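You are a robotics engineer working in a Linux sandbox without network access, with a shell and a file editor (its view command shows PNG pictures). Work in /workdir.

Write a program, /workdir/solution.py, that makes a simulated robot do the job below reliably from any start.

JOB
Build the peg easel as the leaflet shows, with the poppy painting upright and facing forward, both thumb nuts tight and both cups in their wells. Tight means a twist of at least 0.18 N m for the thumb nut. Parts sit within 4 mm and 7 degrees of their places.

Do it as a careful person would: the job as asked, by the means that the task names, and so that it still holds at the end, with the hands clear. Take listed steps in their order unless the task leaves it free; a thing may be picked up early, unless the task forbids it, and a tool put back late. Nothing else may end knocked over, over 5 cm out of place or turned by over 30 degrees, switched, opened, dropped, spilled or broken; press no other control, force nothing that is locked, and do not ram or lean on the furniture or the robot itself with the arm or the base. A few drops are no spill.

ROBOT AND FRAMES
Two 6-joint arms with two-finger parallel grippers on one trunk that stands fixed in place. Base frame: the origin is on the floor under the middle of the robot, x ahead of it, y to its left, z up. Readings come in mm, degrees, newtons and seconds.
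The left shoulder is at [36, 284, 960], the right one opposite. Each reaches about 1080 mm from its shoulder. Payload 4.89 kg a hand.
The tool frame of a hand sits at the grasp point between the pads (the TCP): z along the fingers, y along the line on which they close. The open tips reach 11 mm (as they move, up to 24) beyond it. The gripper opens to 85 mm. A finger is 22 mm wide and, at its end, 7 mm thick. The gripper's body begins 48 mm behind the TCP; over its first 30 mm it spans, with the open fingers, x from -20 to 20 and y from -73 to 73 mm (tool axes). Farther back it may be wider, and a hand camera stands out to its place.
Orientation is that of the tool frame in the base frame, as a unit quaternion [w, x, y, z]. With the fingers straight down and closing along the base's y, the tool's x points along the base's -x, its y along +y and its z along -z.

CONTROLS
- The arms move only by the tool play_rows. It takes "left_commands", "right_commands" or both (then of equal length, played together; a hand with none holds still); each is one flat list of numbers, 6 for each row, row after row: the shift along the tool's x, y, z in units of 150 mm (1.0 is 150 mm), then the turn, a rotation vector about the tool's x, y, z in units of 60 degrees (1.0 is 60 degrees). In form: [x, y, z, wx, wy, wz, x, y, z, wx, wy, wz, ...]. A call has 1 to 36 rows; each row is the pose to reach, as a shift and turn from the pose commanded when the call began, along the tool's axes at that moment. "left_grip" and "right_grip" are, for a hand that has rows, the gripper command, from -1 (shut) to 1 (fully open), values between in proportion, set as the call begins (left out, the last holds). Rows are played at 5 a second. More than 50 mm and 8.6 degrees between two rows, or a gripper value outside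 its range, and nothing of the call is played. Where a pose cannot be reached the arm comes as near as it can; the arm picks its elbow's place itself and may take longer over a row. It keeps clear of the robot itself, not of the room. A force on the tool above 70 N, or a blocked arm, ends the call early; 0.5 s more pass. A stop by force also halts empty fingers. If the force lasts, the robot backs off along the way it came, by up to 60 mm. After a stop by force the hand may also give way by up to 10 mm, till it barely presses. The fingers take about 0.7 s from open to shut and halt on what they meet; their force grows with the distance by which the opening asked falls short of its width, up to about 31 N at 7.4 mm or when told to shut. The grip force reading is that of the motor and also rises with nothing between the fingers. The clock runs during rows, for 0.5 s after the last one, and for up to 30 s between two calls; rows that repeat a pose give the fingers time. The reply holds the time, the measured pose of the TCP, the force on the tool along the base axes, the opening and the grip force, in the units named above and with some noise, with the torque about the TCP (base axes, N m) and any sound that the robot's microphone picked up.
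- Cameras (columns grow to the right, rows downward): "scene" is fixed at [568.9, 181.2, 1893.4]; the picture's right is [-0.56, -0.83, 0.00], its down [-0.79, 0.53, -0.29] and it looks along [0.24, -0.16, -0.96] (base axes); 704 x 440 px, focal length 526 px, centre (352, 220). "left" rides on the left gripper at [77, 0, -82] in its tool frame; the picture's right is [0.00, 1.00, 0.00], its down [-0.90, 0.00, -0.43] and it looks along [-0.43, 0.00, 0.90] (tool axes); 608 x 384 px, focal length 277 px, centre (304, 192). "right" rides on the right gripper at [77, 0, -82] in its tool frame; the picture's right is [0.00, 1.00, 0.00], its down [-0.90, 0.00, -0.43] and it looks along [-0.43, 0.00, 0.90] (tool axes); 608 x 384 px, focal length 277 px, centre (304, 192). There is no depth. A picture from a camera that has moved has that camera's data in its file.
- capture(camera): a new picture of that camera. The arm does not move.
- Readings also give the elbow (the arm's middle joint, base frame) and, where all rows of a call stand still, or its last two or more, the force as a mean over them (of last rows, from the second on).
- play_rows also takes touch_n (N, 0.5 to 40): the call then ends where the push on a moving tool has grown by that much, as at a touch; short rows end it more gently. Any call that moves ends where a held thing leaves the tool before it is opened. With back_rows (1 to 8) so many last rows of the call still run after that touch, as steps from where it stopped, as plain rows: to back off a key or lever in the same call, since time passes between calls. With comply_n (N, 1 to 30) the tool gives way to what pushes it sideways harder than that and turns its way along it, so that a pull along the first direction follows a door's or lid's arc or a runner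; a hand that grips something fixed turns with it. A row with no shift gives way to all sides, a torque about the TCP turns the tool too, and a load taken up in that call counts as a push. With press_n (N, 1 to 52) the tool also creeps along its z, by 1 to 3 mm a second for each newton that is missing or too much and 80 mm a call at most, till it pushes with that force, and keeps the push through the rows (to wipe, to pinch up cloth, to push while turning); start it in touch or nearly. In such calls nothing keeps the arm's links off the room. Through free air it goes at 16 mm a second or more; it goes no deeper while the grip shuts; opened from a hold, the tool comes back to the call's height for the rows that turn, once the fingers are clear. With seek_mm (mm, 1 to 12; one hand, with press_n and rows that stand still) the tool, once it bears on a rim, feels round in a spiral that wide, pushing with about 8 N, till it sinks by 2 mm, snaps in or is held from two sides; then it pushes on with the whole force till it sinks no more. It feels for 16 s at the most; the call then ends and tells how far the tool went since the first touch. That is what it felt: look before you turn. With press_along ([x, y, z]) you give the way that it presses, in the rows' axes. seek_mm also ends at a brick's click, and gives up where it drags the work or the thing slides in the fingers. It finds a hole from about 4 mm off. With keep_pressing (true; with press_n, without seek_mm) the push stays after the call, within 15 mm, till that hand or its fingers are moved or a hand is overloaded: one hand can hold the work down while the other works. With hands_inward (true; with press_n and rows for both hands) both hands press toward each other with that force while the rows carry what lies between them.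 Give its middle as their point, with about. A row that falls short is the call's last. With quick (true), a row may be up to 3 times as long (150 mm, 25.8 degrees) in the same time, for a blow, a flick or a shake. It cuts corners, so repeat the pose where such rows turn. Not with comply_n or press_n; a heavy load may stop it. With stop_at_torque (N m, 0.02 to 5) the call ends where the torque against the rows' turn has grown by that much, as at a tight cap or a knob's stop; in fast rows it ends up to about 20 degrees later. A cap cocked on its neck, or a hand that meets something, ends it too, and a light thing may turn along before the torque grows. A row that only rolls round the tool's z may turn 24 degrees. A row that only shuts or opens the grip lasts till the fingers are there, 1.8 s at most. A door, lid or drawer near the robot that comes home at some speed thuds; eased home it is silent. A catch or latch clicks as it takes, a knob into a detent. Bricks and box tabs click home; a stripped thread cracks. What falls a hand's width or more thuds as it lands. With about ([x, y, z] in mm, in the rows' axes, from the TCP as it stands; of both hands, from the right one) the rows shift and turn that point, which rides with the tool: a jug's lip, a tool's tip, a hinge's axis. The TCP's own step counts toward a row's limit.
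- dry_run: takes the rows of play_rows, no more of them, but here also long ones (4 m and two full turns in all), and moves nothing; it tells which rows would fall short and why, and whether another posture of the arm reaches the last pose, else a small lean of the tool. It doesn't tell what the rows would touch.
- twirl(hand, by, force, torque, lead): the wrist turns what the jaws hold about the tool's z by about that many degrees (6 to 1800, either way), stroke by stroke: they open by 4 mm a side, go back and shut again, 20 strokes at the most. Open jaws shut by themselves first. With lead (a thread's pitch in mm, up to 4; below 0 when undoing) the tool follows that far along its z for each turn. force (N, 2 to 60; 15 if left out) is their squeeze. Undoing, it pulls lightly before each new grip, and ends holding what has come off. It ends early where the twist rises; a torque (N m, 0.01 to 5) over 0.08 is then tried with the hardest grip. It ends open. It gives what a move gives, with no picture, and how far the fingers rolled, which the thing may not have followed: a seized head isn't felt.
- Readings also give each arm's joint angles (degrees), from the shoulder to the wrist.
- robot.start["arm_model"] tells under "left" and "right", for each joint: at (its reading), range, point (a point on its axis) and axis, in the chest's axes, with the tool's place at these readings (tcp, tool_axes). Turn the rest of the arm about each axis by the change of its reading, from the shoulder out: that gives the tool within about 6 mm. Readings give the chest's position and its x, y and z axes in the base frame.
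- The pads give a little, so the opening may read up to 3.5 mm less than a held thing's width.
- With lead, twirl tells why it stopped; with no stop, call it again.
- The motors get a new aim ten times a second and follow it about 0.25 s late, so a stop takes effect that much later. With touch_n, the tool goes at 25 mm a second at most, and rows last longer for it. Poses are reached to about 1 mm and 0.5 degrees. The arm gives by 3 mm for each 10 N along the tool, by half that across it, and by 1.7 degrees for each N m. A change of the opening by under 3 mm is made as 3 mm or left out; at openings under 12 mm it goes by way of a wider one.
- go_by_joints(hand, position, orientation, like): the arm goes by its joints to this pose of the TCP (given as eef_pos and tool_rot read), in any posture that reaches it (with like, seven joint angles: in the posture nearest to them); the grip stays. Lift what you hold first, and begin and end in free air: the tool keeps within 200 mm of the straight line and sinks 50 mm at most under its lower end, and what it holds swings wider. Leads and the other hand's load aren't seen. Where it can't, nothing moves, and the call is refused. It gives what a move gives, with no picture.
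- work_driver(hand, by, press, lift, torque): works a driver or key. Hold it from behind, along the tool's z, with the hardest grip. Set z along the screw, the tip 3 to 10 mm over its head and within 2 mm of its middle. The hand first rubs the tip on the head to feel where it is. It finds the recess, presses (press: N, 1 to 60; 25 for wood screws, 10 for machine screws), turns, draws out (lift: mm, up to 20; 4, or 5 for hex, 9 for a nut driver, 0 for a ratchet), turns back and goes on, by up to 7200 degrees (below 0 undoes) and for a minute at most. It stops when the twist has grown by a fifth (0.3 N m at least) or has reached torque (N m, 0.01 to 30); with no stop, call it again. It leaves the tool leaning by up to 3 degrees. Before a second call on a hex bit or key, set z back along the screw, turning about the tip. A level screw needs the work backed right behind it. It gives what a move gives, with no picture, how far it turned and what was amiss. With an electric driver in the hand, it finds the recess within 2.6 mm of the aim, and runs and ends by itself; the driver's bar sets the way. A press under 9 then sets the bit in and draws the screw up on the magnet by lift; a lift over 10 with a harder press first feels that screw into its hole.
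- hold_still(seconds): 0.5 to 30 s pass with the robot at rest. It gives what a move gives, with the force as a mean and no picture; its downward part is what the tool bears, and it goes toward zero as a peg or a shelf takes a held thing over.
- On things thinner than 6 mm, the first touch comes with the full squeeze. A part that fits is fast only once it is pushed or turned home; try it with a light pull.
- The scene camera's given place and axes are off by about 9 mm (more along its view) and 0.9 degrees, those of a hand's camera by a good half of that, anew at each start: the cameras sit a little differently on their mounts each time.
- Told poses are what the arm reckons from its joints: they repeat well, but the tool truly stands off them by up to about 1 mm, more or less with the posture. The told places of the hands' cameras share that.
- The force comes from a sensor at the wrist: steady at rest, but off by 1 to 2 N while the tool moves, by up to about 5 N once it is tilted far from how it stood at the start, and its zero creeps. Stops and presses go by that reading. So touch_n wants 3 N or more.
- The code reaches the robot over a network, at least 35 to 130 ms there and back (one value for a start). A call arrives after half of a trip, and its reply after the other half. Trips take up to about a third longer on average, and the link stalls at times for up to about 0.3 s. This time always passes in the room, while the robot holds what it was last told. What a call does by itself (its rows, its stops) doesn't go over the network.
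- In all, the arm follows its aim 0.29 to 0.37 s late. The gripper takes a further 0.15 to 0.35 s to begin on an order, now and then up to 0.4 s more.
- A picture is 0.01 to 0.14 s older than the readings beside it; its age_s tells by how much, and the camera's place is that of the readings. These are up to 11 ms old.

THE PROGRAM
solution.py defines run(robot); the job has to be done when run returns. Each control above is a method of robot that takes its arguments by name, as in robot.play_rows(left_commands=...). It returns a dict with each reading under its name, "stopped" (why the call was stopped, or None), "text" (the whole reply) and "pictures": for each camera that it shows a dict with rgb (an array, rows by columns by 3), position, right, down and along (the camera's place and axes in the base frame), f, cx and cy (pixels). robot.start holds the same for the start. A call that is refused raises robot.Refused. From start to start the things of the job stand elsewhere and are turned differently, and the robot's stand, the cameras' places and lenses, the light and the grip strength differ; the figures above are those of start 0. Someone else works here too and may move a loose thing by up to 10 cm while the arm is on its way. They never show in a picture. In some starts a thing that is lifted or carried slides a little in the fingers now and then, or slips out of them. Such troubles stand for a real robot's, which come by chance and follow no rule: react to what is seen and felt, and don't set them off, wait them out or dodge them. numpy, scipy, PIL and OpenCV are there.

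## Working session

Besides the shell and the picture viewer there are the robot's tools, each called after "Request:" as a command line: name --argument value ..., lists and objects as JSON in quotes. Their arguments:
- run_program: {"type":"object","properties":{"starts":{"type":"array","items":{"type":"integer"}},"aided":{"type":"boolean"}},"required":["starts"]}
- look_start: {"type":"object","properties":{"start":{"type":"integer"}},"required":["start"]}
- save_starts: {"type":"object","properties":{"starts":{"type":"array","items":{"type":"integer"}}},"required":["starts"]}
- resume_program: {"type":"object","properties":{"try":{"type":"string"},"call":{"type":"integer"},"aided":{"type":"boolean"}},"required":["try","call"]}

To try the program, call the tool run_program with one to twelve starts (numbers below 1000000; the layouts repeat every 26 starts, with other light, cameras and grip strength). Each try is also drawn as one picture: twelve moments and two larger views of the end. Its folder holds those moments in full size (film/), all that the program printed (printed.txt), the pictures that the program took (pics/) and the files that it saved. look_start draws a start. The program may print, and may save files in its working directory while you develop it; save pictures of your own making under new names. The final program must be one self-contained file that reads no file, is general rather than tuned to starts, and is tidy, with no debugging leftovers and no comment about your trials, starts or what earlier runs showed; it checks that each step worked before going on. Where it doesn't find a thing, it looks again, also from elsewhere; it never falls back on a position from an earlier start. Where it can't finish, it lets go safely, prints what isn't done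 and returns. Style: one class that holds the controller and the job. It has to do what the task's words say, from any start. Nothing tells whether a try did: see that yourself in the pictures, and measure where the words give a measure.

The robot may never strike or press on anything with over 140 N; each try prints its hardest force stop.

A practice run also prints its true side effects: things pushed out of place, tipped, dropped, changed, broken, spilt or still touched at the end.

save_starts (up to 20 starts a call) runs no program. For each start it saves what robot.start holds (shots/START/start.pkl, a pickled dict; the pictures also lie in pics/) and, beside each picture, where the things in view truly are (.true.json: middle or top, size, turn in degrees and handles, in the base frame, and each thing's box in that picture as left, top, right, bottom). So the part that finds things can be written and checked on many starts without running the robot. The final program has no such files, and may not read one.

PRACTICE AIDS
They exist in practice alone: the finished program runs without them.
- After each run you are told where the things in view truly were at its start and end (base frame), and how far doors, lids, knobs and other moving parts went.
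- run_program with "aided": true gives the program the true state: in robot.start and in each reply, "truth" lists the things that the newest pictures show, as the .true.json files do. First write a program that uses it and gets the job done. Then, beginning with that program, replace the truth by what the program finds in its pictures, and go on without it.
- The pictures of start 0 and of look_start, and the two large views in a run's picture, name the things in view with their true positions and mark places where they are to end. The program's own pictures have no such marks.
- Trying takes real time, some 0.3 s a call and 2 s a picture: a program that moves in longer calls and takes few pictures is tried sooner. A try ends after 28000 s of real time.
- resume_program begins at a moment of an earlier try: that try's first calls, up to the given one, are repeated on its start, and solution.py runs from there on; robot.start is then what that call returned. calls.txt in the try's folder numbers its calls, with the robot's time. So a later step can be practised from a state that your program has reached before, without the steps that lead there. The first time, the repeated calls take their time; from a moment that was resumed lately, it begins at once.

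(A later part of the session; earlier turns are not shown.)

Request:
run_program --starts '[9,10,11,12,13,14,15,16,17,18,19,20]' --aided true

```text
start 9: the program ran to its end; ended at 895 s after 464 calls; force stops 0; side effects: ez head on the floor; picture: runs/028_start9/film.png
truly, at the start (base frame, mm): easel base middle [847.0, -71.0, 770.0], turned -91.0 degrees; easel upright middle [813.0, 155.0, 754.0], turned -90.0 degrees; easel peg middle [896.0, 334.0, 762.0], turned -146.0 degrees; dipper cup middle [705.0, 220.0, 761.0], turned -90.0 degrees; easel upright middle [813.0, 99.0, 754.0], turned -90.0 degrees; easel peg middle [893.0, 247.0, 754.0], turned -87.0 degrees; dipper cup middle [683.0, -320.0, 761.0], turned 179.0 degrees; canvas ledge middle [792.0, -252.0, 760.0], turned -1.0 degrees; poppy field painting middle [790.0, -436.0, 811.0], turned 179.0 degrees; top canvas holder middle [836.0, -342.0, 757.0], turned -1.0 degrees; head rail middle [650.0, 272.0, 752.0], turned 82.0 degrees; thumb nut middle [823.0, 253.0, 753.0], turned -112.0 degrees; thumb nut middle [843.0, 341.0, 747.0], turned -82.0 degrees; ledge parts board middle [791.0, -341.0, 753.0], turned -91.0 degrees; upright parts board middle [810.0, 195.0, 758.0], turned -90.0 degrees
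truly, at the end (base frame, mm): easel base middle [729.0, -61.0, 770.0], turned 81.0 degrees; easel upright middle [812.0, 156.0, 754.0], turned -90.0 degrees; easel peg middle [955.0, 552.0, 748.0], turned -101.0 degrees; dipper cup middle [780.0, 127.0, 761.0], turned -86.0 degrees; easel upright middle [832.0, 86.0, 758.0], turned -92.0 degrees; easel peg middle [827.0, 248.0, 754.0], turned -96.0 degrees; dipper cup middle [740.0, -182.0, 757.0], turned -98.0 degrees; canvas ledge middle [792.0, -252.0, 760.0], turned -1.0 degrees; poppy field painting middle [787.0, -333.0, 811.0], turned 153.0 degrees; top canvas holder middle [651.0, -73.0, 777.0], turned 84.0 degrees; head rail middle [151.0, -316.0, 8.0], turned -134.0 degrees; thumb nut middle [781.0, 127.0, 768.0], turned -87.0 degrees; thumb nut middle [818.0, 286.0, 753.0], turned -99.0 degrees; upright parts board middle [809.0, 196.0, 758.0], turned -90.0 degrees; ledge parts board middle [791.0, -341.0, 753.0], turned -91.0 degrees; peg easel leaflet middle [1183.0, 222.0, 873.0], turned -90.0 degrees

start 10: the program ran to its end; ended at 914 s after 463 calls; force stops 0; side effects: ez head on the floor; picture: runs/028_start10/film.png
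truly, at the start (base frame, mm): easel base middle [876.0, -24.0, 770.0], turned -4.0 degrees; easel upright middle [863.0, 205.0, 754.0], turned -90.0 degrees; easel peg middle [824.0, 331.0, 754.0], turned -88.0 degrees; dipper cup middle [713.0, 259.0, 761.0], turned -78.0 degrees; easel upright middle [863.0, 149.0, 754.0], turned -90.0 degrees; easel peg middle [883.0, 391.0, 762.0], turned 128.0 degrees; dipper cup middle [721.0, -272.0, 761.0], turned 81.0 degrees; canvas ledge middle [859.0, -198.0, 760.0], turned 2.0 degrees; poppy field painting middle [864.0, -382.0, 811.0], turned -178.0 degrees; top canvas holder middle [906.0, -287.0, 757.0], turned 2.0 degrees; head rail middle [900.0, 265.0, 754.0], turned 0.0 degrees; thumb nut middle [968.0, 384.0, 747.0], turned -79.0 degrees; thumb nut middle [760.0, 382.0, 750.0], turned 139.0 degrees; ledge parts board middle [861.0, -287.0, 753.0], turned -88.0 degrees
truly, at the end (base frame, mm): easel base middle [779.0, -3.0, 770.0], turned 87.0 degrees; easel upright middle [864.0, 206.0, 754.0], turned -91.0 degrees; easel peg middle [800.0, 260.0, 754.0], turned 28.0 degrees; dipper cup middle [786.0, 178.0, 761.0], turned -46.0 degrees; easel upright middle [923.0, 112.0, 753.0], turned 80.0 degrees; easel peg middle [860.0, 212.0, 770.0], turned 163.0 degrees; dipper cup middle [860.0, -582.0, 757.0], turned 73.0 degrees; canvas ledge middle [859.0, -188.0, 760.0], turned 7.0 degrees; poppy field painting middle [764.0, -248.0, 771.0], turned 138.0 degrees; top canvas holder middle [856.0, -130.0, 768.0], turned 8.0 degrees; thumb nut middle [896.0, 19.0, 747.0], turned -168.0 degrees; thumb nut middle [767.0, 335.0, 753.0], turned 165.0 degrees; ledge parts board middle [862.0, -287.0, 753.0],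 turned -88.0 degrees

start 11: the program ran to its end; ended at 999 s after 516 calls; force stops 0; side effects: none; picture: runs/028_start11/film.png
truly, at the start (base frame, mm): easel base middle [832.0, -27.0, 770.0], turned -90.0 degrees; easel upright middle [813.0, 205.0, 754.0], turned -90.0 degrees; easel peg middle [870.0, 305.0, 754.0], turned -79.0 degrees; dipper cup middle [690.0, 269.0, 761.0], turned -143.0 degrees; easel upright middle [813.0, 149.0, 754.0], turned -90.0 degrees; easel peg middle [845.0, 368.0, 754.0], turned -111.0 degrees; dipper cup middle [692.0, -294.0, 761.0], turned 56.0 degrees; canvas ledge middle [781.0, -213.0, 760.0], turned 6.0 degrees; poppy field painting middle [800.0, -396.0, 811.0], turned -174.0 degrees; top canvas holder middle [835.0, -298.0, 757.0], turned 6.0 degrees; head rail middle [850.0, 265.0, 754.0], turned 0.0 degrees; thumb nut middle [702.0, 327.0, 753.0], turned -106.0 degrees; thumb nut middle [915.0, 383.0, 750.0], turned -51.0 degrees
truly, at the end (base frame, mm): easel base middle [727.0, -9.0, 770.0], turned 87.0 degrees; easel upright middle [964.0, 2.0, 748.0], turned 51.0 degrees; easel peg middle [870.0, 307.0, 754.0], turned -79.0 degrees; dipper cup middle [904.0, 505.0, 755.0], turned -85.0 degrees; easel upright middle [813.0, 149.0, 754.0], turned -90.0 degrees; easel peg middle [845.0, 129.0, 754.0], turned 98.0 degrees; dipper cup middle [728.0, -432.0, 761.0], turned -159.0 degrees; canvas ledge middle [784.0, -161.0, 771.0], turned 11.0 degrees; poppy field painting middle [800.0, -312.0, 811.0], turned 165.0 degrees; top canvas holder middle [743.0, -77.0, 802.0], turned 62.0 degrees; head rail middle [633.0, 19.0, 757.0], turned -115.0 degrees; thumb nut middle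 [730.0, 283.0, 759.0], turned 112.0 degrees; thumb nut middle [915.0, 383.0, 750.0], turned -51.0 degrees; ledge parts board middle [790.0, -301.0, 753.0], turned -84.0 degrees; upright parts board middle [810.0, 245.0, 758.0], turned -90.0 degrees

start 12: the program ran to its end; ended at 989 s after 514 calls; force stops 0; side effects: none; picture: runs/028_start12/film.png
truly, at the start (base frame, mm): easel base middle [876.0, -131.0, 770.0], turned 9.0 degrees; easel upright middle [926.0, 102.0, 754.0], turned -87.0 degrees; easel peg middle [920.0, 219.0, 754.0], turned -106.0 degrees; dipper cup middle [815.0, 162.0, 761.0], turned -87.0 degrees; easel upright middle [929.0, 46.0, 754.0], turned -87.0 degrees; easel peg middle [780.0, 203.0, 754.0], turned 103.0 degrees; dipper cup middle [784.0, -401.0, 761.0], turned 95.0 degrees; canvas ledge middle [920.0, -313.0, 760.0], turned 1.0 degrees; poppy field painting middle [924.0, -497.0, 811.0], turned -179.0 degrees; top canvas holder middle [920.0, -397.0, 757.0], turned -1.0 degrees; head rail middle [960.0, 164.0, 754.0], turned 3.0 degrees; thumb nut middle [797.0, 261.0, 753.0], turned 3.0 degrees; thumb nut middle [927.0, 279.0, 750.0], turned 69.0 degrees; upright parts board middle [921.0, 142.0, 758.0], turned -87.0 degrees
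truly, at the end (base frame, mm): easel base middle [827.0, -121.0, 770.0], turned 77.0 degrees; easel upright middle [926.0, 102.0, 754.0], turned -87.0 degrees; easel peg middle [906.0, 138.0, 768.0], turned -168.0 degrees; dipper cup middle [867.0, -1.0, 759.0], turned -93.0 degrees; easel upright middle [929.0, 48.0, 754.0], turned -88.0 degrees; easel peg middle [826.0, 64.0, 754.0], turned 86.0 degrees; dipper cup middle [786.0, -602.0, 755.0], turned 142.0 degrees; canvas ledge middle [858.0, -148.0, 779.0], turned 76.0 degrees; poppy field painting middle [924.0, -497.0, 811.0], turned -179.0 degrees; top canvas holder middle [952.0, -285.0, 773.0], turned 90.0 degrees; head rail middle [960.0, 164.0, 754.0], turned 3.0 degrees; thumb nut middle [858.0, 180.0, 753.0], turned 138.0 degrees; thumb nut middle [910.0, 27.0, 756.0], turned -7.0 degrees; ledge parts board middle [922.0, -402.0, 753.0], turned -89.0 degrees

start 13: the program ran to its end; ended at 842 s after 433 calls; force stops 0; side effects: ez ledge on the floor; picture: runs/028_start13/film.png
truly, at the start (base frame, mm): easel base middle [830.0, 65.0, 770.0], turned -85.0 degrees; easel upright middle [813.0, 305.0, 754.0], turned -90.0 degrees; easel peg middle [732.0, 390.0, 754.0], turned -36.0 degrees; dipper cup middle [649.0, 430.0, 759.0], turned 38.0 degrees; easel upright middle [813.0, 249.0, 754.0], turned -90.0 degrees; easel peg middle [710.0, 473.0, 754.0], turned -17.0 degrees; dipper cup middle [661.0, -168.0, 761.0], turned -178.0 degrees; canvas ledge middle [804.0, -114.0, 760.0], turned -1.0 degrees; poppy field painting middle [800.0, -298.0, 811.0], turned 179.0 degrees; top canvas holder middle [847.0, -205.0, 757.0], turned -1.0 degrees; head rail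 middle [850.0, 365.0, 754.0], turned 0.0 degrees; thumb nut middle [820.0, 429.0, 753.0], turned -176.0 degrees; thumb nut middle [858.0, 491.0, 747.0], turned 138.0 degrees; upright parts board middle [810.0, 345.0, 758.0], turned -90.0 degrees; ledge parts board middle [802.0, -203.0, 753.0], turned -91.0 degrees
truly, at the end (base frame, mm): easel base middle [731.0, 94.0, 770.0], turned 98.0 degrees; easel upright middle [810.0, 307.0, 754.0], turned -89.0 degrees; easel peg middle [737.0, 380.0, 754.0], turned -29.0 degrees; dipper cup middle [793.0, 609.0, 757.0], turned -10.0 degrees; easel upright middle [811.0, 251.0, 754.0], turned -89.0 degrees; easel peg middle [706.0, 473.0, 754.0], turned -16.0 degrees; dipper cup middle [850.0, -158.0, 763.0], turned 90.0 degrees; canvas ledge middle [376.0, -1.0, 14.0], turned -167.0 degrees; poppy field painting middle [650.0, -125.0, 754.0], turned 142.0 degrees; top canvas holder middle [847.0, -205.0, 757.0], turned -1.0 degrees; head rail middle [806.0, 258.0, 770.0], turned -20.0 degrees; thumb nut middle [765.0, 145.0, 747.0], turned 52.0 degrees; thumb nut middle [822.0, 346.0, 753.0], turned 125.0 degrees; ledge parts board middle [802.0, -203.0, 753.0], turned -91.0 degrees; upright parts board middle [807.0, 347.0, 758.0], turned -89.0 degrees

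start 14: the program ran to its end; ended at 888 s after 458 calls; force stops 0; side effects: ez head on the floor; picture: runs/028_start14/film.png
truly, at the start (base frame, mm): easel base middle [880.0, -30.0, 770.0], turned 83.0 degrees; easel upright middle [863.0, 205.0, 754.0], turned -90.0 degrees; easel peg middle [751.0, 393.0, 762.0], turned -162.0 degrees; dipper cup middle [779.0, 271.0, 761.0], turned 105.0 degrees; easel upright middle [863.0, 149.0, 754.0], turned -90.0 degrees; easel peg middle [797.0, 391.0, 762.0], turned -82.0 degrees; dipper cup middle [799.0, -326.0, 761.0], turned -92.0 degrees; canvas ledge middle [868.0, -214.0, 760.0], turned 1.0 degrees; poppy field painting middle [871.0, -398.0, 811.0], turned -179.0 degrees; top canvas holder middle [715.0, -173.0, 755.0], turned 93.0 degrees; head rail middle [900.0, 265.0, 754.0], turned 0.0 degrees; thumb nut middle [905.0, 385.0, 747.0], turned 151.0 degrees; thumb nut middle [968.0, 380.0, 751.0], turned 90.0 degrees
truly, at the end (base frame, mm): easel base middle [779.0, 7.0, 770.0], turned 87.0 degrees; easel upright middle [863.0, 205.0, 754.0], turned -90.0 degrees; easel peg middle [751.0, 393.0, 762.0], turned -162.0 degrees; dipper cup middle [832.0, 474.0, 757.0], turned 23.0 degrees; easel upright middle [939.0, 94.0, 760.0], turned 90.0 degrees; easel peg middle [797.0, 391.0, 762.0], turned -82.0 degrees; dipper cup middle [757.0, -384.0, 761.0], turned -123.0 degrees; canvas ledge middle [824.0, -111.0, 784.0], turned 43.0 degrees; poppy field painting middle [867.0, -282.0, 754.0], turned -179.0 degrees; top canvas holder middle [713.0, -174.0, 755.0], turned 93.0 degrees; head rail middle [673.0, 282.0, 12.0], turned -73.0 degrees; thumb nut middle [864.0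, 145.0, 753.0], turned 122.0 degrees; thumb nut middle [995.0, 411.0, 753.0], turned -146.0 degrees; ledge parts board middle [869.0, -303.0, 753.0], turned -89.0 degrees

start 15: the program ran to its end; ended at 906 s after 457 calls; force stops 0; side effects: ez holder on the floor; ez canvas on the floor; ez ledge was dropped, not set down; ez holder was dropped, not set down; ez upright1 was dropped, not set down; ez canvas was dropped, not set down; picture: runs/028_start15/film.png
truly, at the start (base frame, mm): easel base middle [811.0, -126.0, 770.0], turned -92.0 degrees; easel upright middle [813.0, 105.0, 754.0], turned -90.0 degrees; easel peg middle [761.0, 366.0, 748.0], turned 89.0 degrees; dipper cup middle [653.0, 212.0, 759.0], turned 34.0 degrees; easel upright middle [813.0, 49.0, 754.0], turned -90.0 degrees; easel peg middle [877.0, 283.0, 762.0], turned -165.0 degrees; dipper cup middle [668.0, -422.0, 759.0], turned -154.0 degrees; canvas ledge middle [835.0, -309.0, 760.0], turned -3.0 degrees; poppy field painting middle [824.0, -492.0, 811.0], turned 177.0 degrees; top canvas holder middle [874.0, -401.0, 757.0], turned -3.0 degrees; head rail middle [850.0, 165.0, 754.0], turned 0.0 degrees; thumb nut middle [797.0, 283.0, 747.0], turned -31.0 degrees; thumb nut middle [712.0, 294.0, 747.0], turned 57.0 degrees; upright parts board middle [810.0, 145.0, 758.0], turned -90.0 degrees; ledge parts board middle [829.0, -398.0, 753.0], turned -93.0 degrees
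truly, at the end (base frame, mm):

start 16: the program ran to its end; ended at 1142 s after 578 calls; force stops 0; side effects: none; picture: runs/028_start16/film.png
truly, at the start (base frame, mm): easel base middle [919.0, -130.0, 770.0], turned -90.0 degrees; easel upright middle [913.0, 105.0, 754.0], turned -90.0 degrees; easel peg middle [764.0, 290.0, 762.0], turned -35.0 degrees; dipper cup middle [805.0, 170.0, 761.0], turned -90.0 degrees; easel upright middle [913.0, 49.0, 754.0], turned -90.0 degrees; easel peg middle [889.0, 287.0, 762.0], turned 15.0 degrees; dipper cup middle [765.0, -309.0, 759.0], turned 117.0 degrees; canvas ledge middle [922.0, -303.0, 760.0], turned 3.0 degrees; poppy field painting middle [931.0, -487.0, 811.0], turned -177.0 degrees; top canvas holder middle [971.0, -391.0, 757.0], turned 3.0 degrees; head rail middle [950.0, 165.0, 754.0], turned 0.0 degrees; thumb nut middle [809.0, 222.0, 753.0], turned -52.0 degrees; thumb nut middle [952.0, 293.0, 747.0], turned -143.0 degrees; ledge parts board middle [926.0, -392.0, 753.0], turned -87.0 degrees
truly, at the end (base frame, mm): easel base middle [826.0, -114.0, 770.0], turned 77.0 degrees; easel upright middle [916.0, 109.0, 754.0], turned -91.0 degrees; easel peg middle [899.0, 130.0, 754.0], turned -73.0 degrees; dipper cup middle [921.0, 77.0, 769.0], turned 51.0 degrees; easel upright middle [914.0, 52.0, 754.0], turned -92.0 degrees; easel peg middle [882.0, 276.0, 754.0], turned -46.0 degrees; dipper cup middle [873.0, -377.0, 761.0], turned -45.0 degrees; canvas ledge middle [899.0, -197.0, 789.0], turned 21.0 degrees; poppy field painting middle [983.0, -282.0, 789.0], turned 111.0 degrees; top canvas holder middle [930.0, -265.0, 757.0], turned 34.0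 degrees; head rail middle [954.0, 167.0, 754.0], turned -1.0 degrees; thumb nut middle [815.0, 228.0, 753.0], turned -53.0 degrees; thumb nut middle [948.0, 142.0, 753.0], turned -132.0 degrees; ledge parts board middle [926.0, -392.0, 753.0], turned -87.0 degrees

start 17: the program ran to its end; ended at 1032 s after 507 calls; force stops 0; side effects: none; picture: runs/028_start17/film.png
truly, at the start (base frame, mm): easel base middle [779.0, -72.0, 770.0], turned -93.0 degrees; easel upright middle [813.0, 155.0, 754.0], turned -90.0 degrees; easel peg middle [686.0, 268.0, 754.0], turned -18.0 degrees; dipper cup middle [705.0, 220.0, 761.0], turned -90.0 degrees; easel upright middle [813.0, 99.0, 754.0], turned -90.0 degrees; easel peg middle [771.0, 278.0, 754.0], turned -131.0 degrees; dipper cup middle [685.0, -361.0, 761.0], turned -54.0 degrees; canvas ledge middle [740.0, -248.0, 760.0], turned 172.0 degrees; poppy field painting middle [810.0, -450.0, 811.0], turned -180.0 degrees; top canvas holder middle [809.0, -340.0, 757.0], turned 3.0 degrees; head rail middle [850.0, 215.0, 754.0], turned 0.0 degrees; thumb nut middle [679.0, 339.0, 747.0], turned -85.0 degrees; thumb nut middle [865.0, 340.0, 747.0], turned -43.0 degrees; ledge parts board middle [810.0, -355.0, 753.0], turned -90.0 degrees; upright parts board middle [810.0, 195.0, 758.0], turned -90.0 degrees
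truly, at the end (base frame, mm): easel base middle [729.0, -63.0, 770.0], turned 80.0 degrees; easel upright middle [814.0, 161.0, 754.0], turned -90.0 degrees; easel peg middle [731.0, 110.0, 754.0], turned -23.0 degrees; dipper cup middle [713.0, 219.0, 761.0], turned -94.0 degrees; easel upright middle [885.0, 24.0, 751.0], turned 67.0 degrees; easel peg middle [769.0, 281.0, 754.0], turned -131.0 degrees; dipper cup middle [802.0, -406.0, 763.0], turned 9.0 degrees; canvas ledge middle [740.0, -248.0, 760.0], turned 172.0 degrees; poppy field painting middle [821.0, -350.0, 834.0], turned 150.0 degrees; top canvas holder middle [808.0, -339.0, 757.0], turned 3.0 degrees; head rail middle [679.0, -15.0, 763.0], turned -90.0 degrees; thumb nut middle [728.0, 63.0, 755.0], turned 32.0 degrees; thumb nut middle [862.0, 329.0, 753.0], turned -53.0 degrees; ledge parts board middle [810.0, -355.0, 753.0], turned -90.0 degrees

start 18: the program ran to its end; ended at 1037 s after 540 calls; force stops 0; side effects: ez ledge on the floor; ez canvas on the floor; picture: runs/028_start18/film.png
truly, at the start (base frame, mm): easel base middle [929.0, -140.0, 770.0], turned 7.0 degrees; easel upright middle [913.0, 105.0, 754.0], turned -90.0 degrees; easel peg middle [771.0, 232.0, 754.0], turned 118.0 degrees; dipper cup middle [764.0, 165.0, 761.0], turned 94.0 degrees; easel upright middle [913.0, 49.0, 754.0], turned -90.0 degrees; easel peg middle [926.0, 210.0, 754.0], turned 174.0 degrees; dipper cup middle [802.0, -384.0, 761.0], turned -114.0 degrees; canvas ledge middle [910.0, -316.0, 760.0], turned 0.0 degrees; poppy field painting middle [910.0, -500.0, 811.0], turned 180.0 degrees; top canvas holder middle [955.0, -406.0, 757.0], turned 0.0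 degrees; head rail middle [950.0, 165.0, 754.0], turned 0.0 degrees; thumb nut middle [787.0, 290.0, 747.0], turned 28.0 degrees; thumb nut middle [850.0, 237.0, 753.0], turned 79.0 degrees
truly, at the end (base frame, mm): easel base middle [832.0, -118.0, 770.0], turned 76.0 degrees; easel upright middle [911.0, 108.0, 754.0], turned -89.0 degrees; easel peg middle [788.0, 181.0, 754.0], turned -67.0 degrees; easel upright middle [912.0, 51.0, 754.0], turned -89.0 degrees; easel peg middle [928.0, 209.0, 754.0], turned 168.0 degrees; canvas ledge middle [303.0, -41.0, 39.0], turned -172.0 degrees; poppy field painting middle [138.0, -245.0, 40.0], turned 5.0 degrees; top canvas holder middle [947.0, -365.0, 757.0], turned 9.0 degrees; head rail middle [947.0, 169.0, 754.0], turned 1.0 degrees; thumb nut middle [911.0, 71.0, 759.0], turned 151.0 degrees; thumb nut middle [845.0, 238.0, 753.0], turned 81.0 degrees; upright parts board middle [907.0, 148.0, 758.0], turned -89.0 degrees; peg easel leaflet middle [1261.0, 162.0, 873.0], turned -109.0 degrees; ledge parts board middle [910.0, -405.0, 753.0], turned -90.0 degrees

start 19: the program crashed; ended at 87 s after 35 calls; force stops 0; side effects: none; picture: runs/028_start19/film.png
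truly, at the start (base frame, mm): easel base middle [907.0, -18.0, 770.0], turned -88.0 degrees; easel upright middle [863.0, 205.0, 754.0], turned -90.0 degrees; easel peg middle [719.0, 312.0, 754.0], turned 68.0 degrees; dipper cup middle [701.0, 252.0, 759.0], turned -58.0 degrees; easel upright middle [863.0, 149.0, 754.0], turned -90.0 degrees; easel peg middle [950.0, 374.0, 754.0], turned -13.0 degrees; dipper cup middle [704.0, -225.0, 758.0], turned 159.0 degrees; canvas ledge middle [867.0, -209.0, 760.0], turned -5.0 degrees; poppy field painting middle [852.0, -393.0, 811.0], turned 175.0 degrees; top canvas holder middle [824.0, -300.0, 757.0], turned -177.0 degrees; head rail middle [897.0, 256.0, 754.0], turned 176.0 degrees; thumb nut middle [873.0, 308.0, 753.0], turned -81.0 degrees; thumb nut middle [754.0, 383.0, 747.0], turned 119.0 degrees; upright parts board middle [860.0, 245.0, 758.0], turned -90.0 degrees; ledge parts board middle [860.0, -298.0, 753.0], turned -95.0 degrees
truly, at the end (base frame, mm): easel base middle [830.0, -26.0, 770.0], turned -87.0 degrees; easel upright middle [863.0, 205.0, 754.0], turned -90.0 degrees; easel peg middle [719.0, 312.0, 754.0], turned 68.0 degrees; dipper cup middle [701.0, 252.0, 759.0], turned -58.0 degrees; easel upright middle [863.0, 149.0, 754.0], turned -90.0 degrees; easel peg middle [950.0, 374.0, 754.0], turned -13.0 degrees; dipper cup middle [704.0, -225.0, 758.0], turned 159.0 degrees; canvas ledge middle [867.0, -209.0, 760.0], turned -5.0 degrees; poppy field painting middle [852.0, -393.0, 811.0], turned 175.0 degrees; top canvas holder middle [824.0, -300.0, 757.0], turned -177.0 degrees; head rail middle [897.0, 256.0, 754.0], turned 176.0 degrees; thumb nut middle [873.0,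 308.0, 753.0], turned -81.0 degrees; thumb nut middle [754.0, 383.0, 747.0], turned 119.0 degrees; upright parts board middle [860.0, 245.0, 758.0], turned -90.0 degrees; ledge parts board middle [860.0, -298.0, 753.0], turned -95.0 degrees; peg easel leaflet middle [1142.0, 246.0, 873.0], turned -87.0 degrees
Traceback (most recent call last):
  File "solution.py", line 2303, in run
    b.move_base(b.stand(b.tasks[4]))
    ~~~~~~~~~~~^^^^^^^^^^^^^^^^^^^^^
  File "solution.py", line 2181, in g
    try: r = f(self, *a, **k)
             ~^^^^^^^^^^^^^^^
  File "solution.py", line 2181, in g
    try: r = f(self, *a, **k)
             ~^^^^^^^^^^^^^^^
  File "solution.py", line 1568, in move_base
    self.grasp(base, plan, pictures)
    ~~~~~~~~~~^^^^^^^^^^^^^^^^^^^^^^
  File "solution.py", line 2181, in g
    try: r = f(self, *a, **k)
             ~^^^^^^^^^^^^^^^
  File "solution.py", line 1518, in grasp
    raise Setback(f"the {thing.model.name} is no longer where it was")
<run_path>.Setback: the base is no longer where it was

start 20: the program ran to its end; ended at 1098 s after 556 calls; force stops 0; side effects: none; picture: runs/028_start20/film.png
truly, at the start (base frame, mm): easel base middle [817.0, 32.0, 770.0], turned -93.0 degrees; easel upright middle [813.0, 255.0, 754.0], turned -90.0 degrees; easel peg middle [775.0, 439.0, 762.0], turned 178.0 degrees; dipper cup middle [695.0, 327.0, 761.0], turned -64.0 degrees; easel upright middle [813.0, 199.0, 754.0], turned -90.0 degrees; easel peg middle [843.0, 362.0, 754.0], turned 33.0 degrees; dipper cup middle [650.0, -325.0, 759.0], turned 133.0 degrees; canvas ledge middle [810.0, -166.0, 760.0], turned 0.0 degrees; poppy field painting middle [810.0, -350.0, 811.0], turned 180.0 degrees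; top canvas holder middle [855.0, -256.0, 757.0], turned 0.0 degrees; head rail middle [850.0, 315.0, 754.0], turned 0.0 degrees; thumb nut middle [728.0, 432.0, 750.0], turned -176.0 degrees; thumb nut middle [915.0, 455.0, 747.0], turned 34.0 degrees; upright parts board middle [810.0, 295.0, 758.0], turned -90.0 degrees
truly, at the end (base frame, mm): easel base middle [726.0, 46.0, 770.0], turned 93.0 degrees; easel upright middle [868.0, 256.0, 763.0], turned -180.0 degrees; easel peg middle [775.0, 439.0, 762.0], turned 178.0 degrees; dipper cup middle [766.0, 361.0, 763.0], turned -96.0 degrees; easel upright middle [813.0, 198.0, 754.0], turned -90.0 degrees; easel peg middle [842.0, 361.0, 754.0], turned 33.0 degrees; dipper cup middle [705.0, -328.0, 761.0], turned -123.0 degrees; canvas ledge middle [820.0, -92.0, 758.0], turned 4.0 degrees; poppy field painting middle [828.0, -249.0, 811.0], turned 155.0 degrees; top canvas holder middle [763.0, -34.0, 795.0], turned 65.0 degrees; head rail middle [844.0, 291.0, 754.0], turned -5.0 degrees; thumb nut middle [766.0, 101.0, 747.0], turned -76.0 degrees; thumb nut middle [770.0, 61.0, 751.0], turned -27.0 degrees; ledge parts board middle [810.0, -255.0, 753.0], turned -90.0 degrees
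```

```bash
cd /workdir; for s in 9 10 11 12 13 14 15 16 17 18 20; do echo "--- $s"; grep -E "DROP|LANDED|SKIP|no plan|FIND" runs/028_start$s/log.txt | sed -E 's/\[[0-9]+\] //; s/ from .*//; s/\.[0-9]+//g; s/ +/ /g; s/DROP /\n/; s/LANDED [a-z]+/->/; s/stopped in.*/.../' | tr '\n' ' ' | cut -c1-1300; echo; done
```

```text
--- 9
 cup at [ 792 -250 888] row 1 of 4 -> ([740, -182, 757], -98, 87)  cup at [777 125 807] row 6 of 14 -> ([784, 126, 767], -112, 50) FIND AGAIN cup [784. 126. 767.] yaw -112 tilt 50  upright at [824 91 815] row 2 of 30 -> ([832, 86, 758], -92, 88)  rail at [ 681 -3 1006] row 30 of 36 -> ([643, -11, 762], -119, 87) FIND AGAIN cup [ 740. -182. 757.] yaw -98 tilt 87 SKIP the cup cannot be found  nut at [785 152 893] row 7 of 18 -> ([781, 127, 768], -87, 152)  nut at [844 307 812] row 3 of 23 -> ([818, 286, 753], -99, 180)  peg at [894 328 804] row 1 of 23 -> ([955, 552, 748], -101, 90) SKIP the fingers missed the peg  holder at [ 726 -107 999 ] row 14 of 19 -> ([651, -73, 777], 84, 90)  painting at [ 788 -351 870] row 5 of 21 -> ([787, -333, 811], 153, 0) 

--- 10
 cup at [ 822 -520 861] row 1 of 4 -> ([860, -582, 757], 73, 87)  cup at [790 160 855] row 1 of 4 -> ([786, 178, 767], -39, 35) FIND AGAIN cup [786. 178. 767.] yaw -39 tilt 35  rail at [769. 43 998] row 15 of 20 -> ([196, -182, 12], 79, 90)  peg at [838 235 822] row 10 of 41 -> ([800, 260, 754], 28, 90)  holder at [ 863 -174 895] row 7 of 19 -> ([857, -133, 770], 11, 35)  nut at [768 350 804] row 3 of 27 -> ([766, 334, 753], 166, 0)  ledge at [ 860 -194 805] row 1 of 19 -> ([860, -189, 771], 5, 28)  peg at [870 240 864] row 11 of 23 -> ([859, 211, 770], 163, 91) FIND AGAIN peg [859. 211. 770.] yaw 163 tilt 91  upright at [910 111 893] row 6 of 32 -> ([921, 105, 753], 72, 92)  nut at [841 142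 976] row 14 of 22 -> ([896, 19, 747], -168, 180)  painting at [ 833 -197 893] row 10 of 21 -> ([764, -248, 771], 138, 106) 

--- 11
 cup at [ 711 -433 894] row 1 of 4 -> ([728, -432, 761], -159, 0)  cup at [818 500 866] row 1 of 4 -> ([904, 505, 755], -85, 180)  ledge at [ 778 -131 869] row 6 of 18 -> ([784, -159, 772], 12, 30)  holder at [750 -93 967] row 12 of 19 -> ([743, -77, 802], 62, 26) FIND AGAIN cup [904. 505. 755.] yaw -85 tilt 180 SKIP the cup cannot be found FIND AGAIN cup [904. 505. 755.] yaw -85 tilt 180 SKIP the cup cannot be found  upright at [ 872 50 1032] row 20 of 31 -> ([964, 2, 748], 51, 90)  nut at [727 218 858] row 7 of 22 -> ([730, 283, 759], 112, 90)  peg at [799 117 835] row 29 of 38 -> ([845, 129, 754], 98, 90) FIND AGAIN peg [845. 129. 754.] yaw 98 tilt 90  rail at [ 689 17 1024] row 17 of 20 -> ([633, 19, 757], -115, 173) FIND AGAIN painting [ 800 -394 808] yaw -174 tilt 0  painting at [ 797 -328 896] row 5 of 25 -> ([800, -312, 811], 165, 0) 

--- 12
 cup at [874 34 856] row 1 of 4 -> ([867, -1, 759], -95, 72)  cup at [ 897 -565 855] row 1 of 4 -> ([786, -602, 755], 142, 180)  ledge at [ 834 -150 989] row 12 of 17 -> ([858, -149, 779], 77, 20)  nut at [813 223 815] row 3 of 23 -> ([858, 180, 753], 138, 180)  nut at [878 -19 848] row 14 of 20 -> ([910, 27, 756], -7, 42) FIND AGAIN cup [867. -1. 759.] yaw -95 tilt 72 SKIP the cup cannot be found  peg at [920 128 792] row 9 of 41 -> ([906, 138, 768], -168, 180)  rail at [960 164 838. ] row 4 of 28 -> ([960, 164, 754], 3, 0)  holder at [ 866 -231 940] row 10 of 19 -> ([952, -285, 773], 90, 90)  peg at [826 103 824] row 6 of 18 -> ([826, 64, 754], 86, 90) FIND AGAIN cup [ 786. -602. 755.] yaw 142 tilt 180 SKIP the cup cannot be found 

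--- 13
 cup at [795 622 811] row 1 of 4 -> ([793, 609, 757], -10, 87)  cup at [ 798 -190 825] row 1 of 4 -> ([850, -159, 763], 90, 87)  peg at [732 387 793 ] row 1 of 27 -> ([740, 380, 754], -30, 90) SKIP the fingers met something on their way to the peg  rail at [811 255 886] row 7 of 20 -> ([808, 257, 770], -21, 0) no plan FIND AGAIN cup [ 850. -159. 763.] yaw 90 tilt 87 SKIP the cup cannot be found  nut at [786 210 922] row 11 of 22 -> ([765, 145, 747], 52, 0)  nut at [827 367 876] row 7 of 22 -> ([822, 346, 753], 125, 0)  ledge at [727 29 978] row 14 of 21 -> ([376, -1, 14], -167, 0)  painting at [769 -68. 902] row 11 of 19 -> ([650, -125, 754], 142, 94) 

--- 14
 cup at [842 439 798] row 1 of 4 -> ([832, 474, 757], 23, 87)  cup at [ 756 -381 845] row 1 of 4 -> ([757, -384, 761], -123, 0) SKIP the holder is no longer where it was  upright at [913 114 927] row 7 of 32 -> ([939, 94, 760], 90, 96) FIND AGAIN cup [832. 474. 757.] yaw 23 tilt 87 SKIP the cup cannot be found  nut at [863 168 861] row 14 of 23 -> ([864, 145, 753], 122, 0)  rail at [ 739 32 1025] row 17 of 20 -> ([673, 282, 12], -73, 90)  ledge at [ 839 -139 878] row 6 of 19 -> ([824, -111, 784], 43, 0) SKIP the nut has left the fingers FIND AGAIN cup [829 474 756] yaw 18 tilt 96 SKIP the cup cannot be found  painting at [ 868 -392 853] row 1 of 24 -> ([867, -282, 754], -179, 90) 

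--- 15
 cup at [ 786 -102 841] row 18 of 24 -> ([773, -91, 768], 91, 49)  cup at [ 712 -354 822] row 1 of 4 -> ([707, -360, 761], -109, 0)  rail at [798 43 898] row 9 of 22 -> ([782, -1, 752], -10, 9)  ledge at [ 739 -158 984] row 12 of 18 -> ([763, -155, 803], 14, 16) FIND AGAIN cup [773. -91. 768.] yaw 91 tilt 49  upright at [ 849 -88 1006] row 24 of 33 -> ([980, -159, 748], -166, 90) SKIP the fingers missed the peg  holder at [ 706 -130 1031] row 17 of 20 -> ([307, 34, 36], -148, 162) FIND AGAIN peg [877 282 762] yaw -135 tilt 0  nut at [779 132 900] row 9 of 20 -> None  nut at [737 205 834] row 6 of 25 -> None  peg at [776 326 801] row 3 of 24 -> None  painting at [ 723 -147 933] row 19 of 22 -> None 

--- 16
 cup at [897 49 802] row 1 of 4 -> ([920, 75, 768], 49, 122)  cup at [ 872 -378 874] row 1 of 4 -> ([873, -377, 761], -45, 0)  ledge at [ 888 -227 893] row 6 of 17 -> ([895, -200, 790], 27, 16) -> ([875, 271, 754], -45, 90)  peg at [866 142 837] row 9 of 27 -> ([895, 127, 754], -71, 90) FIND AGAIN cup [920. 75. 768.] yaw 49 tilt 122 SKIP the cup cannot be found  holder at [ 947 -316 863] row 5 of 20 -> ([930, -265, 757], 34, 0) FIND AGAIN cup [920. 75. 768.] yaw 49 tilt 122 SKIP the cup cannot be found  nut at [922 174 873] row 7 of 21 -> ([815, 228, 753], -53, 0) FIND AGAIN upright [912 103 751] yaw -90 tilt 90 FIND AGAIN cup [920. 75. 768.] yaw 49 tilt 122 SKIP the cup cannot be found  painting at [ 875 -253 901] row 13 of 23 -> ([983, -282, 789], 111, 104) 

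--- 17
 cup at [711 213 800] row 1 of 17 -> ([712, 212, 761], -94, 0)  cup at [ 768 -362 801] row 1 of 4 -> ([802, -406, 763], 9, 87)  nut at [726 111 912] row 13 of 25 -> ([728, 63, 758], 36, 114)  rail at [ 679 49 1083] row 22 of 32 -> ([680, -14, 763], -90, 91)  nut at [864 335 789] row 1 of 28 -> ([862, 329, 753], -53, 0)  upright at [864 54 906] row 7 of 31 -> ([885, 25, 755], 66, 92) FIND AGAIN cup [ 802. -406. 763.] yaw 9 tilt 87 SKIP the cup cannot be found FIND AGAIN cup [708 212 761] yaw -89 tilt 0  peg at [749 159 850] row 10 of 24 -> ([731, 110, 754], -23, 90) SKIP the fingers met something on their way to the peg FIND AGAIN cup [ 802. -406. 763.] yaw 9 tilt 87 SKIP the cup cannot be found  painting at [ 802 -351 916] row 7 of 25 -> ([821, -350, 834], 150, 0) 

--- 18
 cup at [ 839 -616 851] row 1 of 4 -> ([1552, -155, 17], -77, 87)  cup at [870 258 905] row 1 of 4 -> ([924, 250, 763], 23, 87) -> ([912, 49, 754], -90, 90)  peg at [775 222 794] row 1 of 22 -> ([791, 181, 754], -68, 90) FIND AGAIN cup [924. 250. 763.] yaw 23 tilt 87 SKIP the cup cannot be found FIND AGAIN cup [924. 250. 763.] yaw 23 tilt 87 SKIP the cup cannot be found  ledge at [ 818 -136 1006] row 13 of 17 -> ([302, -84, 54], -176, 83)  holder at [ 951 -386 814] row 2 of 20 -> ([947, -365, 757], 9, 0) FIND AGAIN cup [924. 250. 763.] yaw 23 tilt 87 SKIP the cup cannot be found FIND AGAIN peg [791. 181. 754.] yaw -68 tilt 90  nut at [816 125 911] row 10 of 20 -> ([911, 71, 759], 151, 90)  painting at [ 822 -145 934] row 19 of 22 -> ([138, -245, 40], 5, 109) 

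--- 20
 cup at [797 361 835] row 1 of 4 -> ([766, 361, 763], -96, 87)  cup at [ 712 -327 881] row 1 of 4 -> ([705, -328, 761], -123, 0)  nut at [756 163 863] row 17 of 23 -> None  upright at [855 214 834 ] row 5 of 29 -> None  ledge at [804 -87 857 ] row 6 of 20 -> None FIND AGAIN cup [765 362 762] yaw -95 tilt 83 SKIP the cup cannot be found  rail at [849 308 800 ] row 1 of 19 -> None  holder at [753 -41 973] row 13 of 20 -> None  nut at [772 85 985 ] row 19 of 27 -> ([766, 101, 747], -76, 180) FIND AGAIN cup [765 362 762] yaw -95 tilt 83 SKIP the cup cannot be found  painting at [ 805 -258 868] row 5 of 20 -> ([828, -249, 811], 155, 0) 
```

```bash
cd /workdir; grep -vE "^\[[0-9]+\]   (grip|fit)" runs/028_start15/log.txt | awk -F'[][]' '$2>=325' | cut -c1-170 | head -30; cat runs/028_start15/printed.txt | head; echo; grep -E "left the tool|has left|no longer|met some|missed" runs/028_start*/log.txt | grep -v PRINT | grep -v SKIP | cut -c10-210
```

```text
[326]   found peg [937.62 350.82 748.41] yaw 135.7 tilt 90.5
[334] inspect left nut [800.82 287.41 747.64] yaw -18.4 tilt 4.1 like 0.89 3
[334] grasp left nut cost 2.7 open 40 tip [0. 0. 3.] z [ 0.  0. -1.] x [1. 0. 0.] 
[339]     l  {'touch_n': 6} pos [800.  289.5 767.7] F [-0.5  1.   2.8] T [-0.22  0.02  0.  ] gap 40.0  {'hardest press of base, trunk or arm so far': '67 N'}
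[340]     l  {'left_grip': -1.0} pos [800.7 289.3 769.6] F [-0.1  0.9  5.5] T [-0.26 -0.05 -0.03] gap 26.0  {'hardest press of base, trunk or arm so far': '67 N'}
[346] DROP nut at [779.78 132.36 900.97] row 9 of 20
[347]     l  {'left_grip': -0.06} pos [ 728.1   23.1 1009.4] F [ 0.5  1.1 -0.3] T [-0.14  0.06 -0.05] gap 39.6  heard: thud {'heard': 'thud', 'hardest press of base, trun
[348]     l  {'left_grip': -1.0} pos [ 728.3   23.4 1009.2] F [ 0.3  1.1 -0.1] T [-0.15  0.03 -0.04] gap 0.0  {'hardest press of base, trunk or arm so far': '67 N'}
[348] SETBACK in travel : dropped on purpose
[362] LANDED nut None from [731.08  22.22 750.  ]
[362] === test nut
[369] inspect left nut [712.4  295.15 746.92] yaw -137.5 tilt 1.2 like 0.86 3
[369] grasp left nut cost 1.2 open 40 tip [0. 0. 3.] z [ 0.  0. -1.] x [-1.  0. -0.] 
[376]     l  {'touch_n': 6} pos [713.  296.3 768.8] F [-0.7  1.8  4.8] T [-0.25  0.1  -0.02] gap 40.0  {'hardest press of base, trunk or arm so far': '67 N'}
[377]     l  {'left_grip': -1.0} pos [713.5 295.9 770.5] F [-0.3  0.4  7.9] T [-0.12  0.06  0.01] gap 25.3  {'hardest press of base, trunk or arm so far': '67 N'}
[377]   SHORT left [712.02 295.4  766.47] (np.float64(4.326877953205561), np.float64(0.15212782474536474))
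[380] DROP nut at [737.81 205.16 834.38] row 6 of 25
[382]     l  {'left_grip': -1.0} pos [741.   80.4 924.1] F [0.3 1.4 0. ] T [-0.2   0.06 -0.03] gap 0.0  {'hardest press of base, trunk or arm so far': '67 N'}
[382] SETBACK in travel : dropped on purpose
[395] LANDED nut None from [741.69  83.   750.  ]
[395] === test peg
[403] inspect left peg [760.88 365.02 748.1 ] yaw 85.8 tilt 89.0 like 0.8 3
[403] grasp left peg cost 3.2 open 30 tip [-4.09  0.    3.5 ] z [-0.98  0.   -0.17] x [ 0.17  0.   -0.98] 
[409]     l  {'touch_n': 6} pos [772.6 363.6 767.4] F [-0.6  0.7  0.1] T [-0.1  -0.08  0.01] gap 29.7  {'hardest press of base, trunk or arm so far': '67 N'}
[410]     l  {'left_grip': -1.0} pos [772.6 363.7 767.5] F [-0.7  0.5  0.2] T [-0.09 -0.09  0.01] gap 16.1  {'hardest press of base, trunk or arm so far': '67 N'}
[413] DROP peg at [776.21 326.44 801.23] row 3 of 24
[415]     l  {'left_grip': -1.0} pos [814.2 199.9 860.8] F [0.2 0.9 0.1] T [-0.14  0.02  0.01] gap 0.0  {'hardest press of base, trunk or arm so far': '67 N'}
[415] SETBACK in travel : dropped on purpose
[427] LANDED peg None from [804.46 202.32 750.  ]
[427] === test painting

start11/log.txt:[367]     l  {} pos [725.5 218.  878. ] F [ 0.2  0.5 -0.4] T [-0.07  0.02 -0.01] gap 0.0 stopped in row 7 (left hand): the held thing left the tool 
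start13/log.txt:[189] SETBACK in grasp : the fingers met something on their way to the peg
start14/log.txt:[135] SETBACK in grasp : the holder is no longer where it was
start14/log.txt:[351]     l  {} pos [964.  386.5 814.7] F [ 0.  -0.5 -0.6] T [ 0.05 -0.04  0.01] gap 0.0 stopped in row 4 (left hand): the held thing left the tool 
start14/log.txt:[351] SETBACK in check_hold : the nut has left the fingers
start15/log.txt:[285] SETBACK in grasp : the fingers missed the peg
start17/log.txt:[405] SETBACK in grasp : the fingers met something on their way to the peg
start19/log.txt:[35] SETBACK in grasp : the base is no longer where it was
start9/log.txt:[399] SETBACK in grasp : the fingers missed the peg
```

View /workdir/runs/028_start15/film.png

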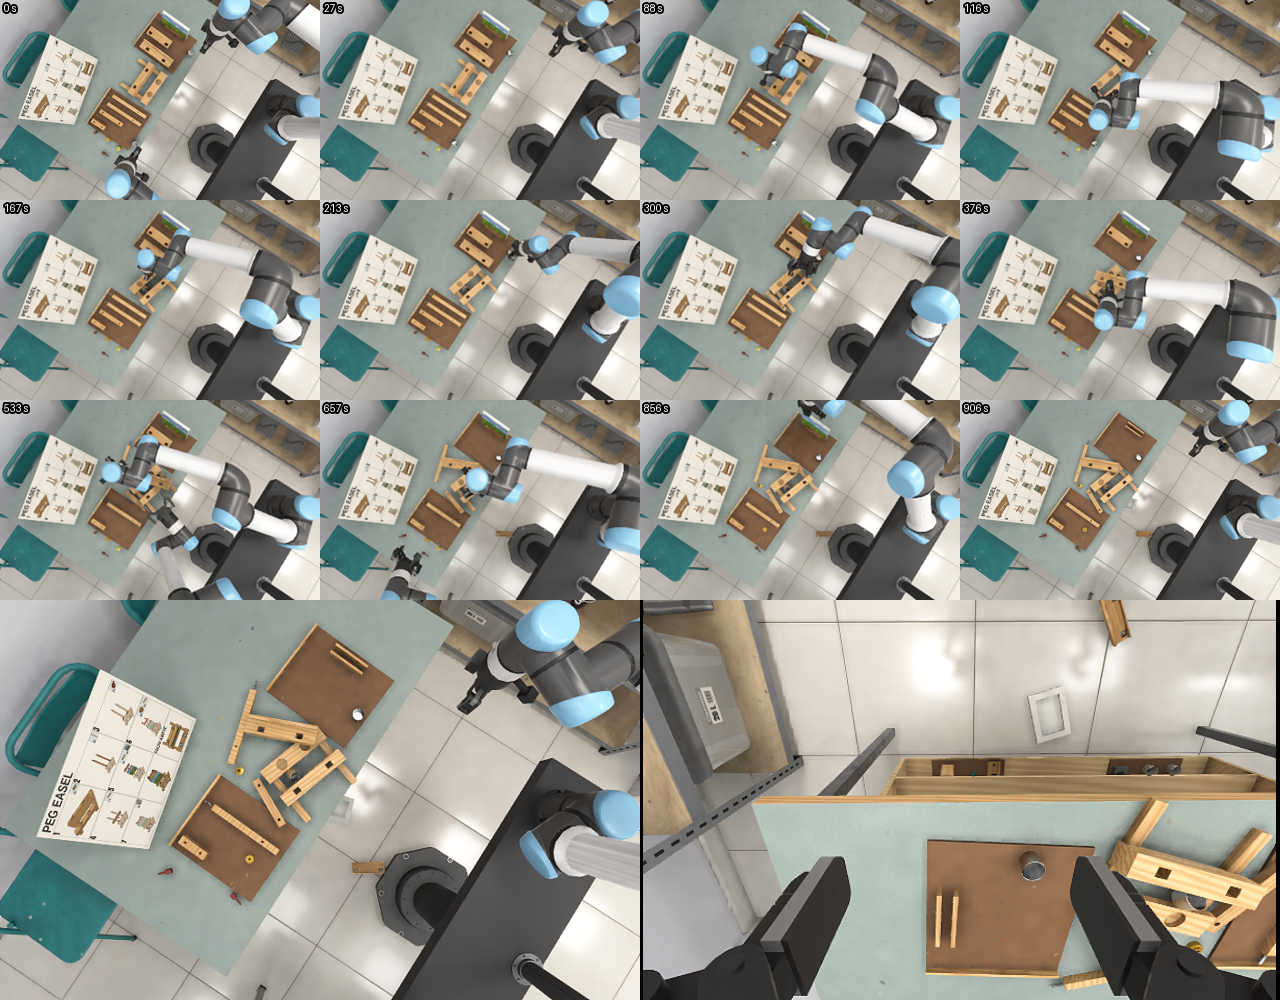

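```bash
cd /workdir; ls; ls src dev; wc -l src/*.py; ls runs | tail -30
```

```text
__pycache__
dev
pics
runs
shots
solution.py
src
start0
tmp
dev:
build.sh
drop.py
drops.py
explore_base.py
fake.py
fakeall.sh
lib.py
measure.py
mont.py
ortho.py
reach.py
show.py
sub.py
t1.py
t2.py
t_survey.py
trace.py
truth.py
tx.py

src:
10_head.py
20_arm.py
30_see.py
40_find.py
50_look.py
60_plan.py
70_hand.py
75_mount.py
77_nut.py
80_job.py
   415 src/10_head.py
   339 src/20_arm.py
   192 src/30_see.py
   208 src/40_find.py
   162 src/50_look.py
   149 src/60_plan.py
   148 src/70_hand.py
   285 src/75_mount.py
   101 src/77_nut.py
   151 src/80_job.py
  2150 total
017_start3
018_start0
019_start0
020_start0
021_start0
022_start0
023_start0
024_start0
025_start0
026_start0
027_start1
027_start2
027_start3
027_start4
027_start5
027_start6
027_start7
027_start8
028_start10
028_start11
028_start12
028_start13
028_start14
028_start15
028_start16
028_start17
028_start18
028_start19
028_start20
028_start9
```

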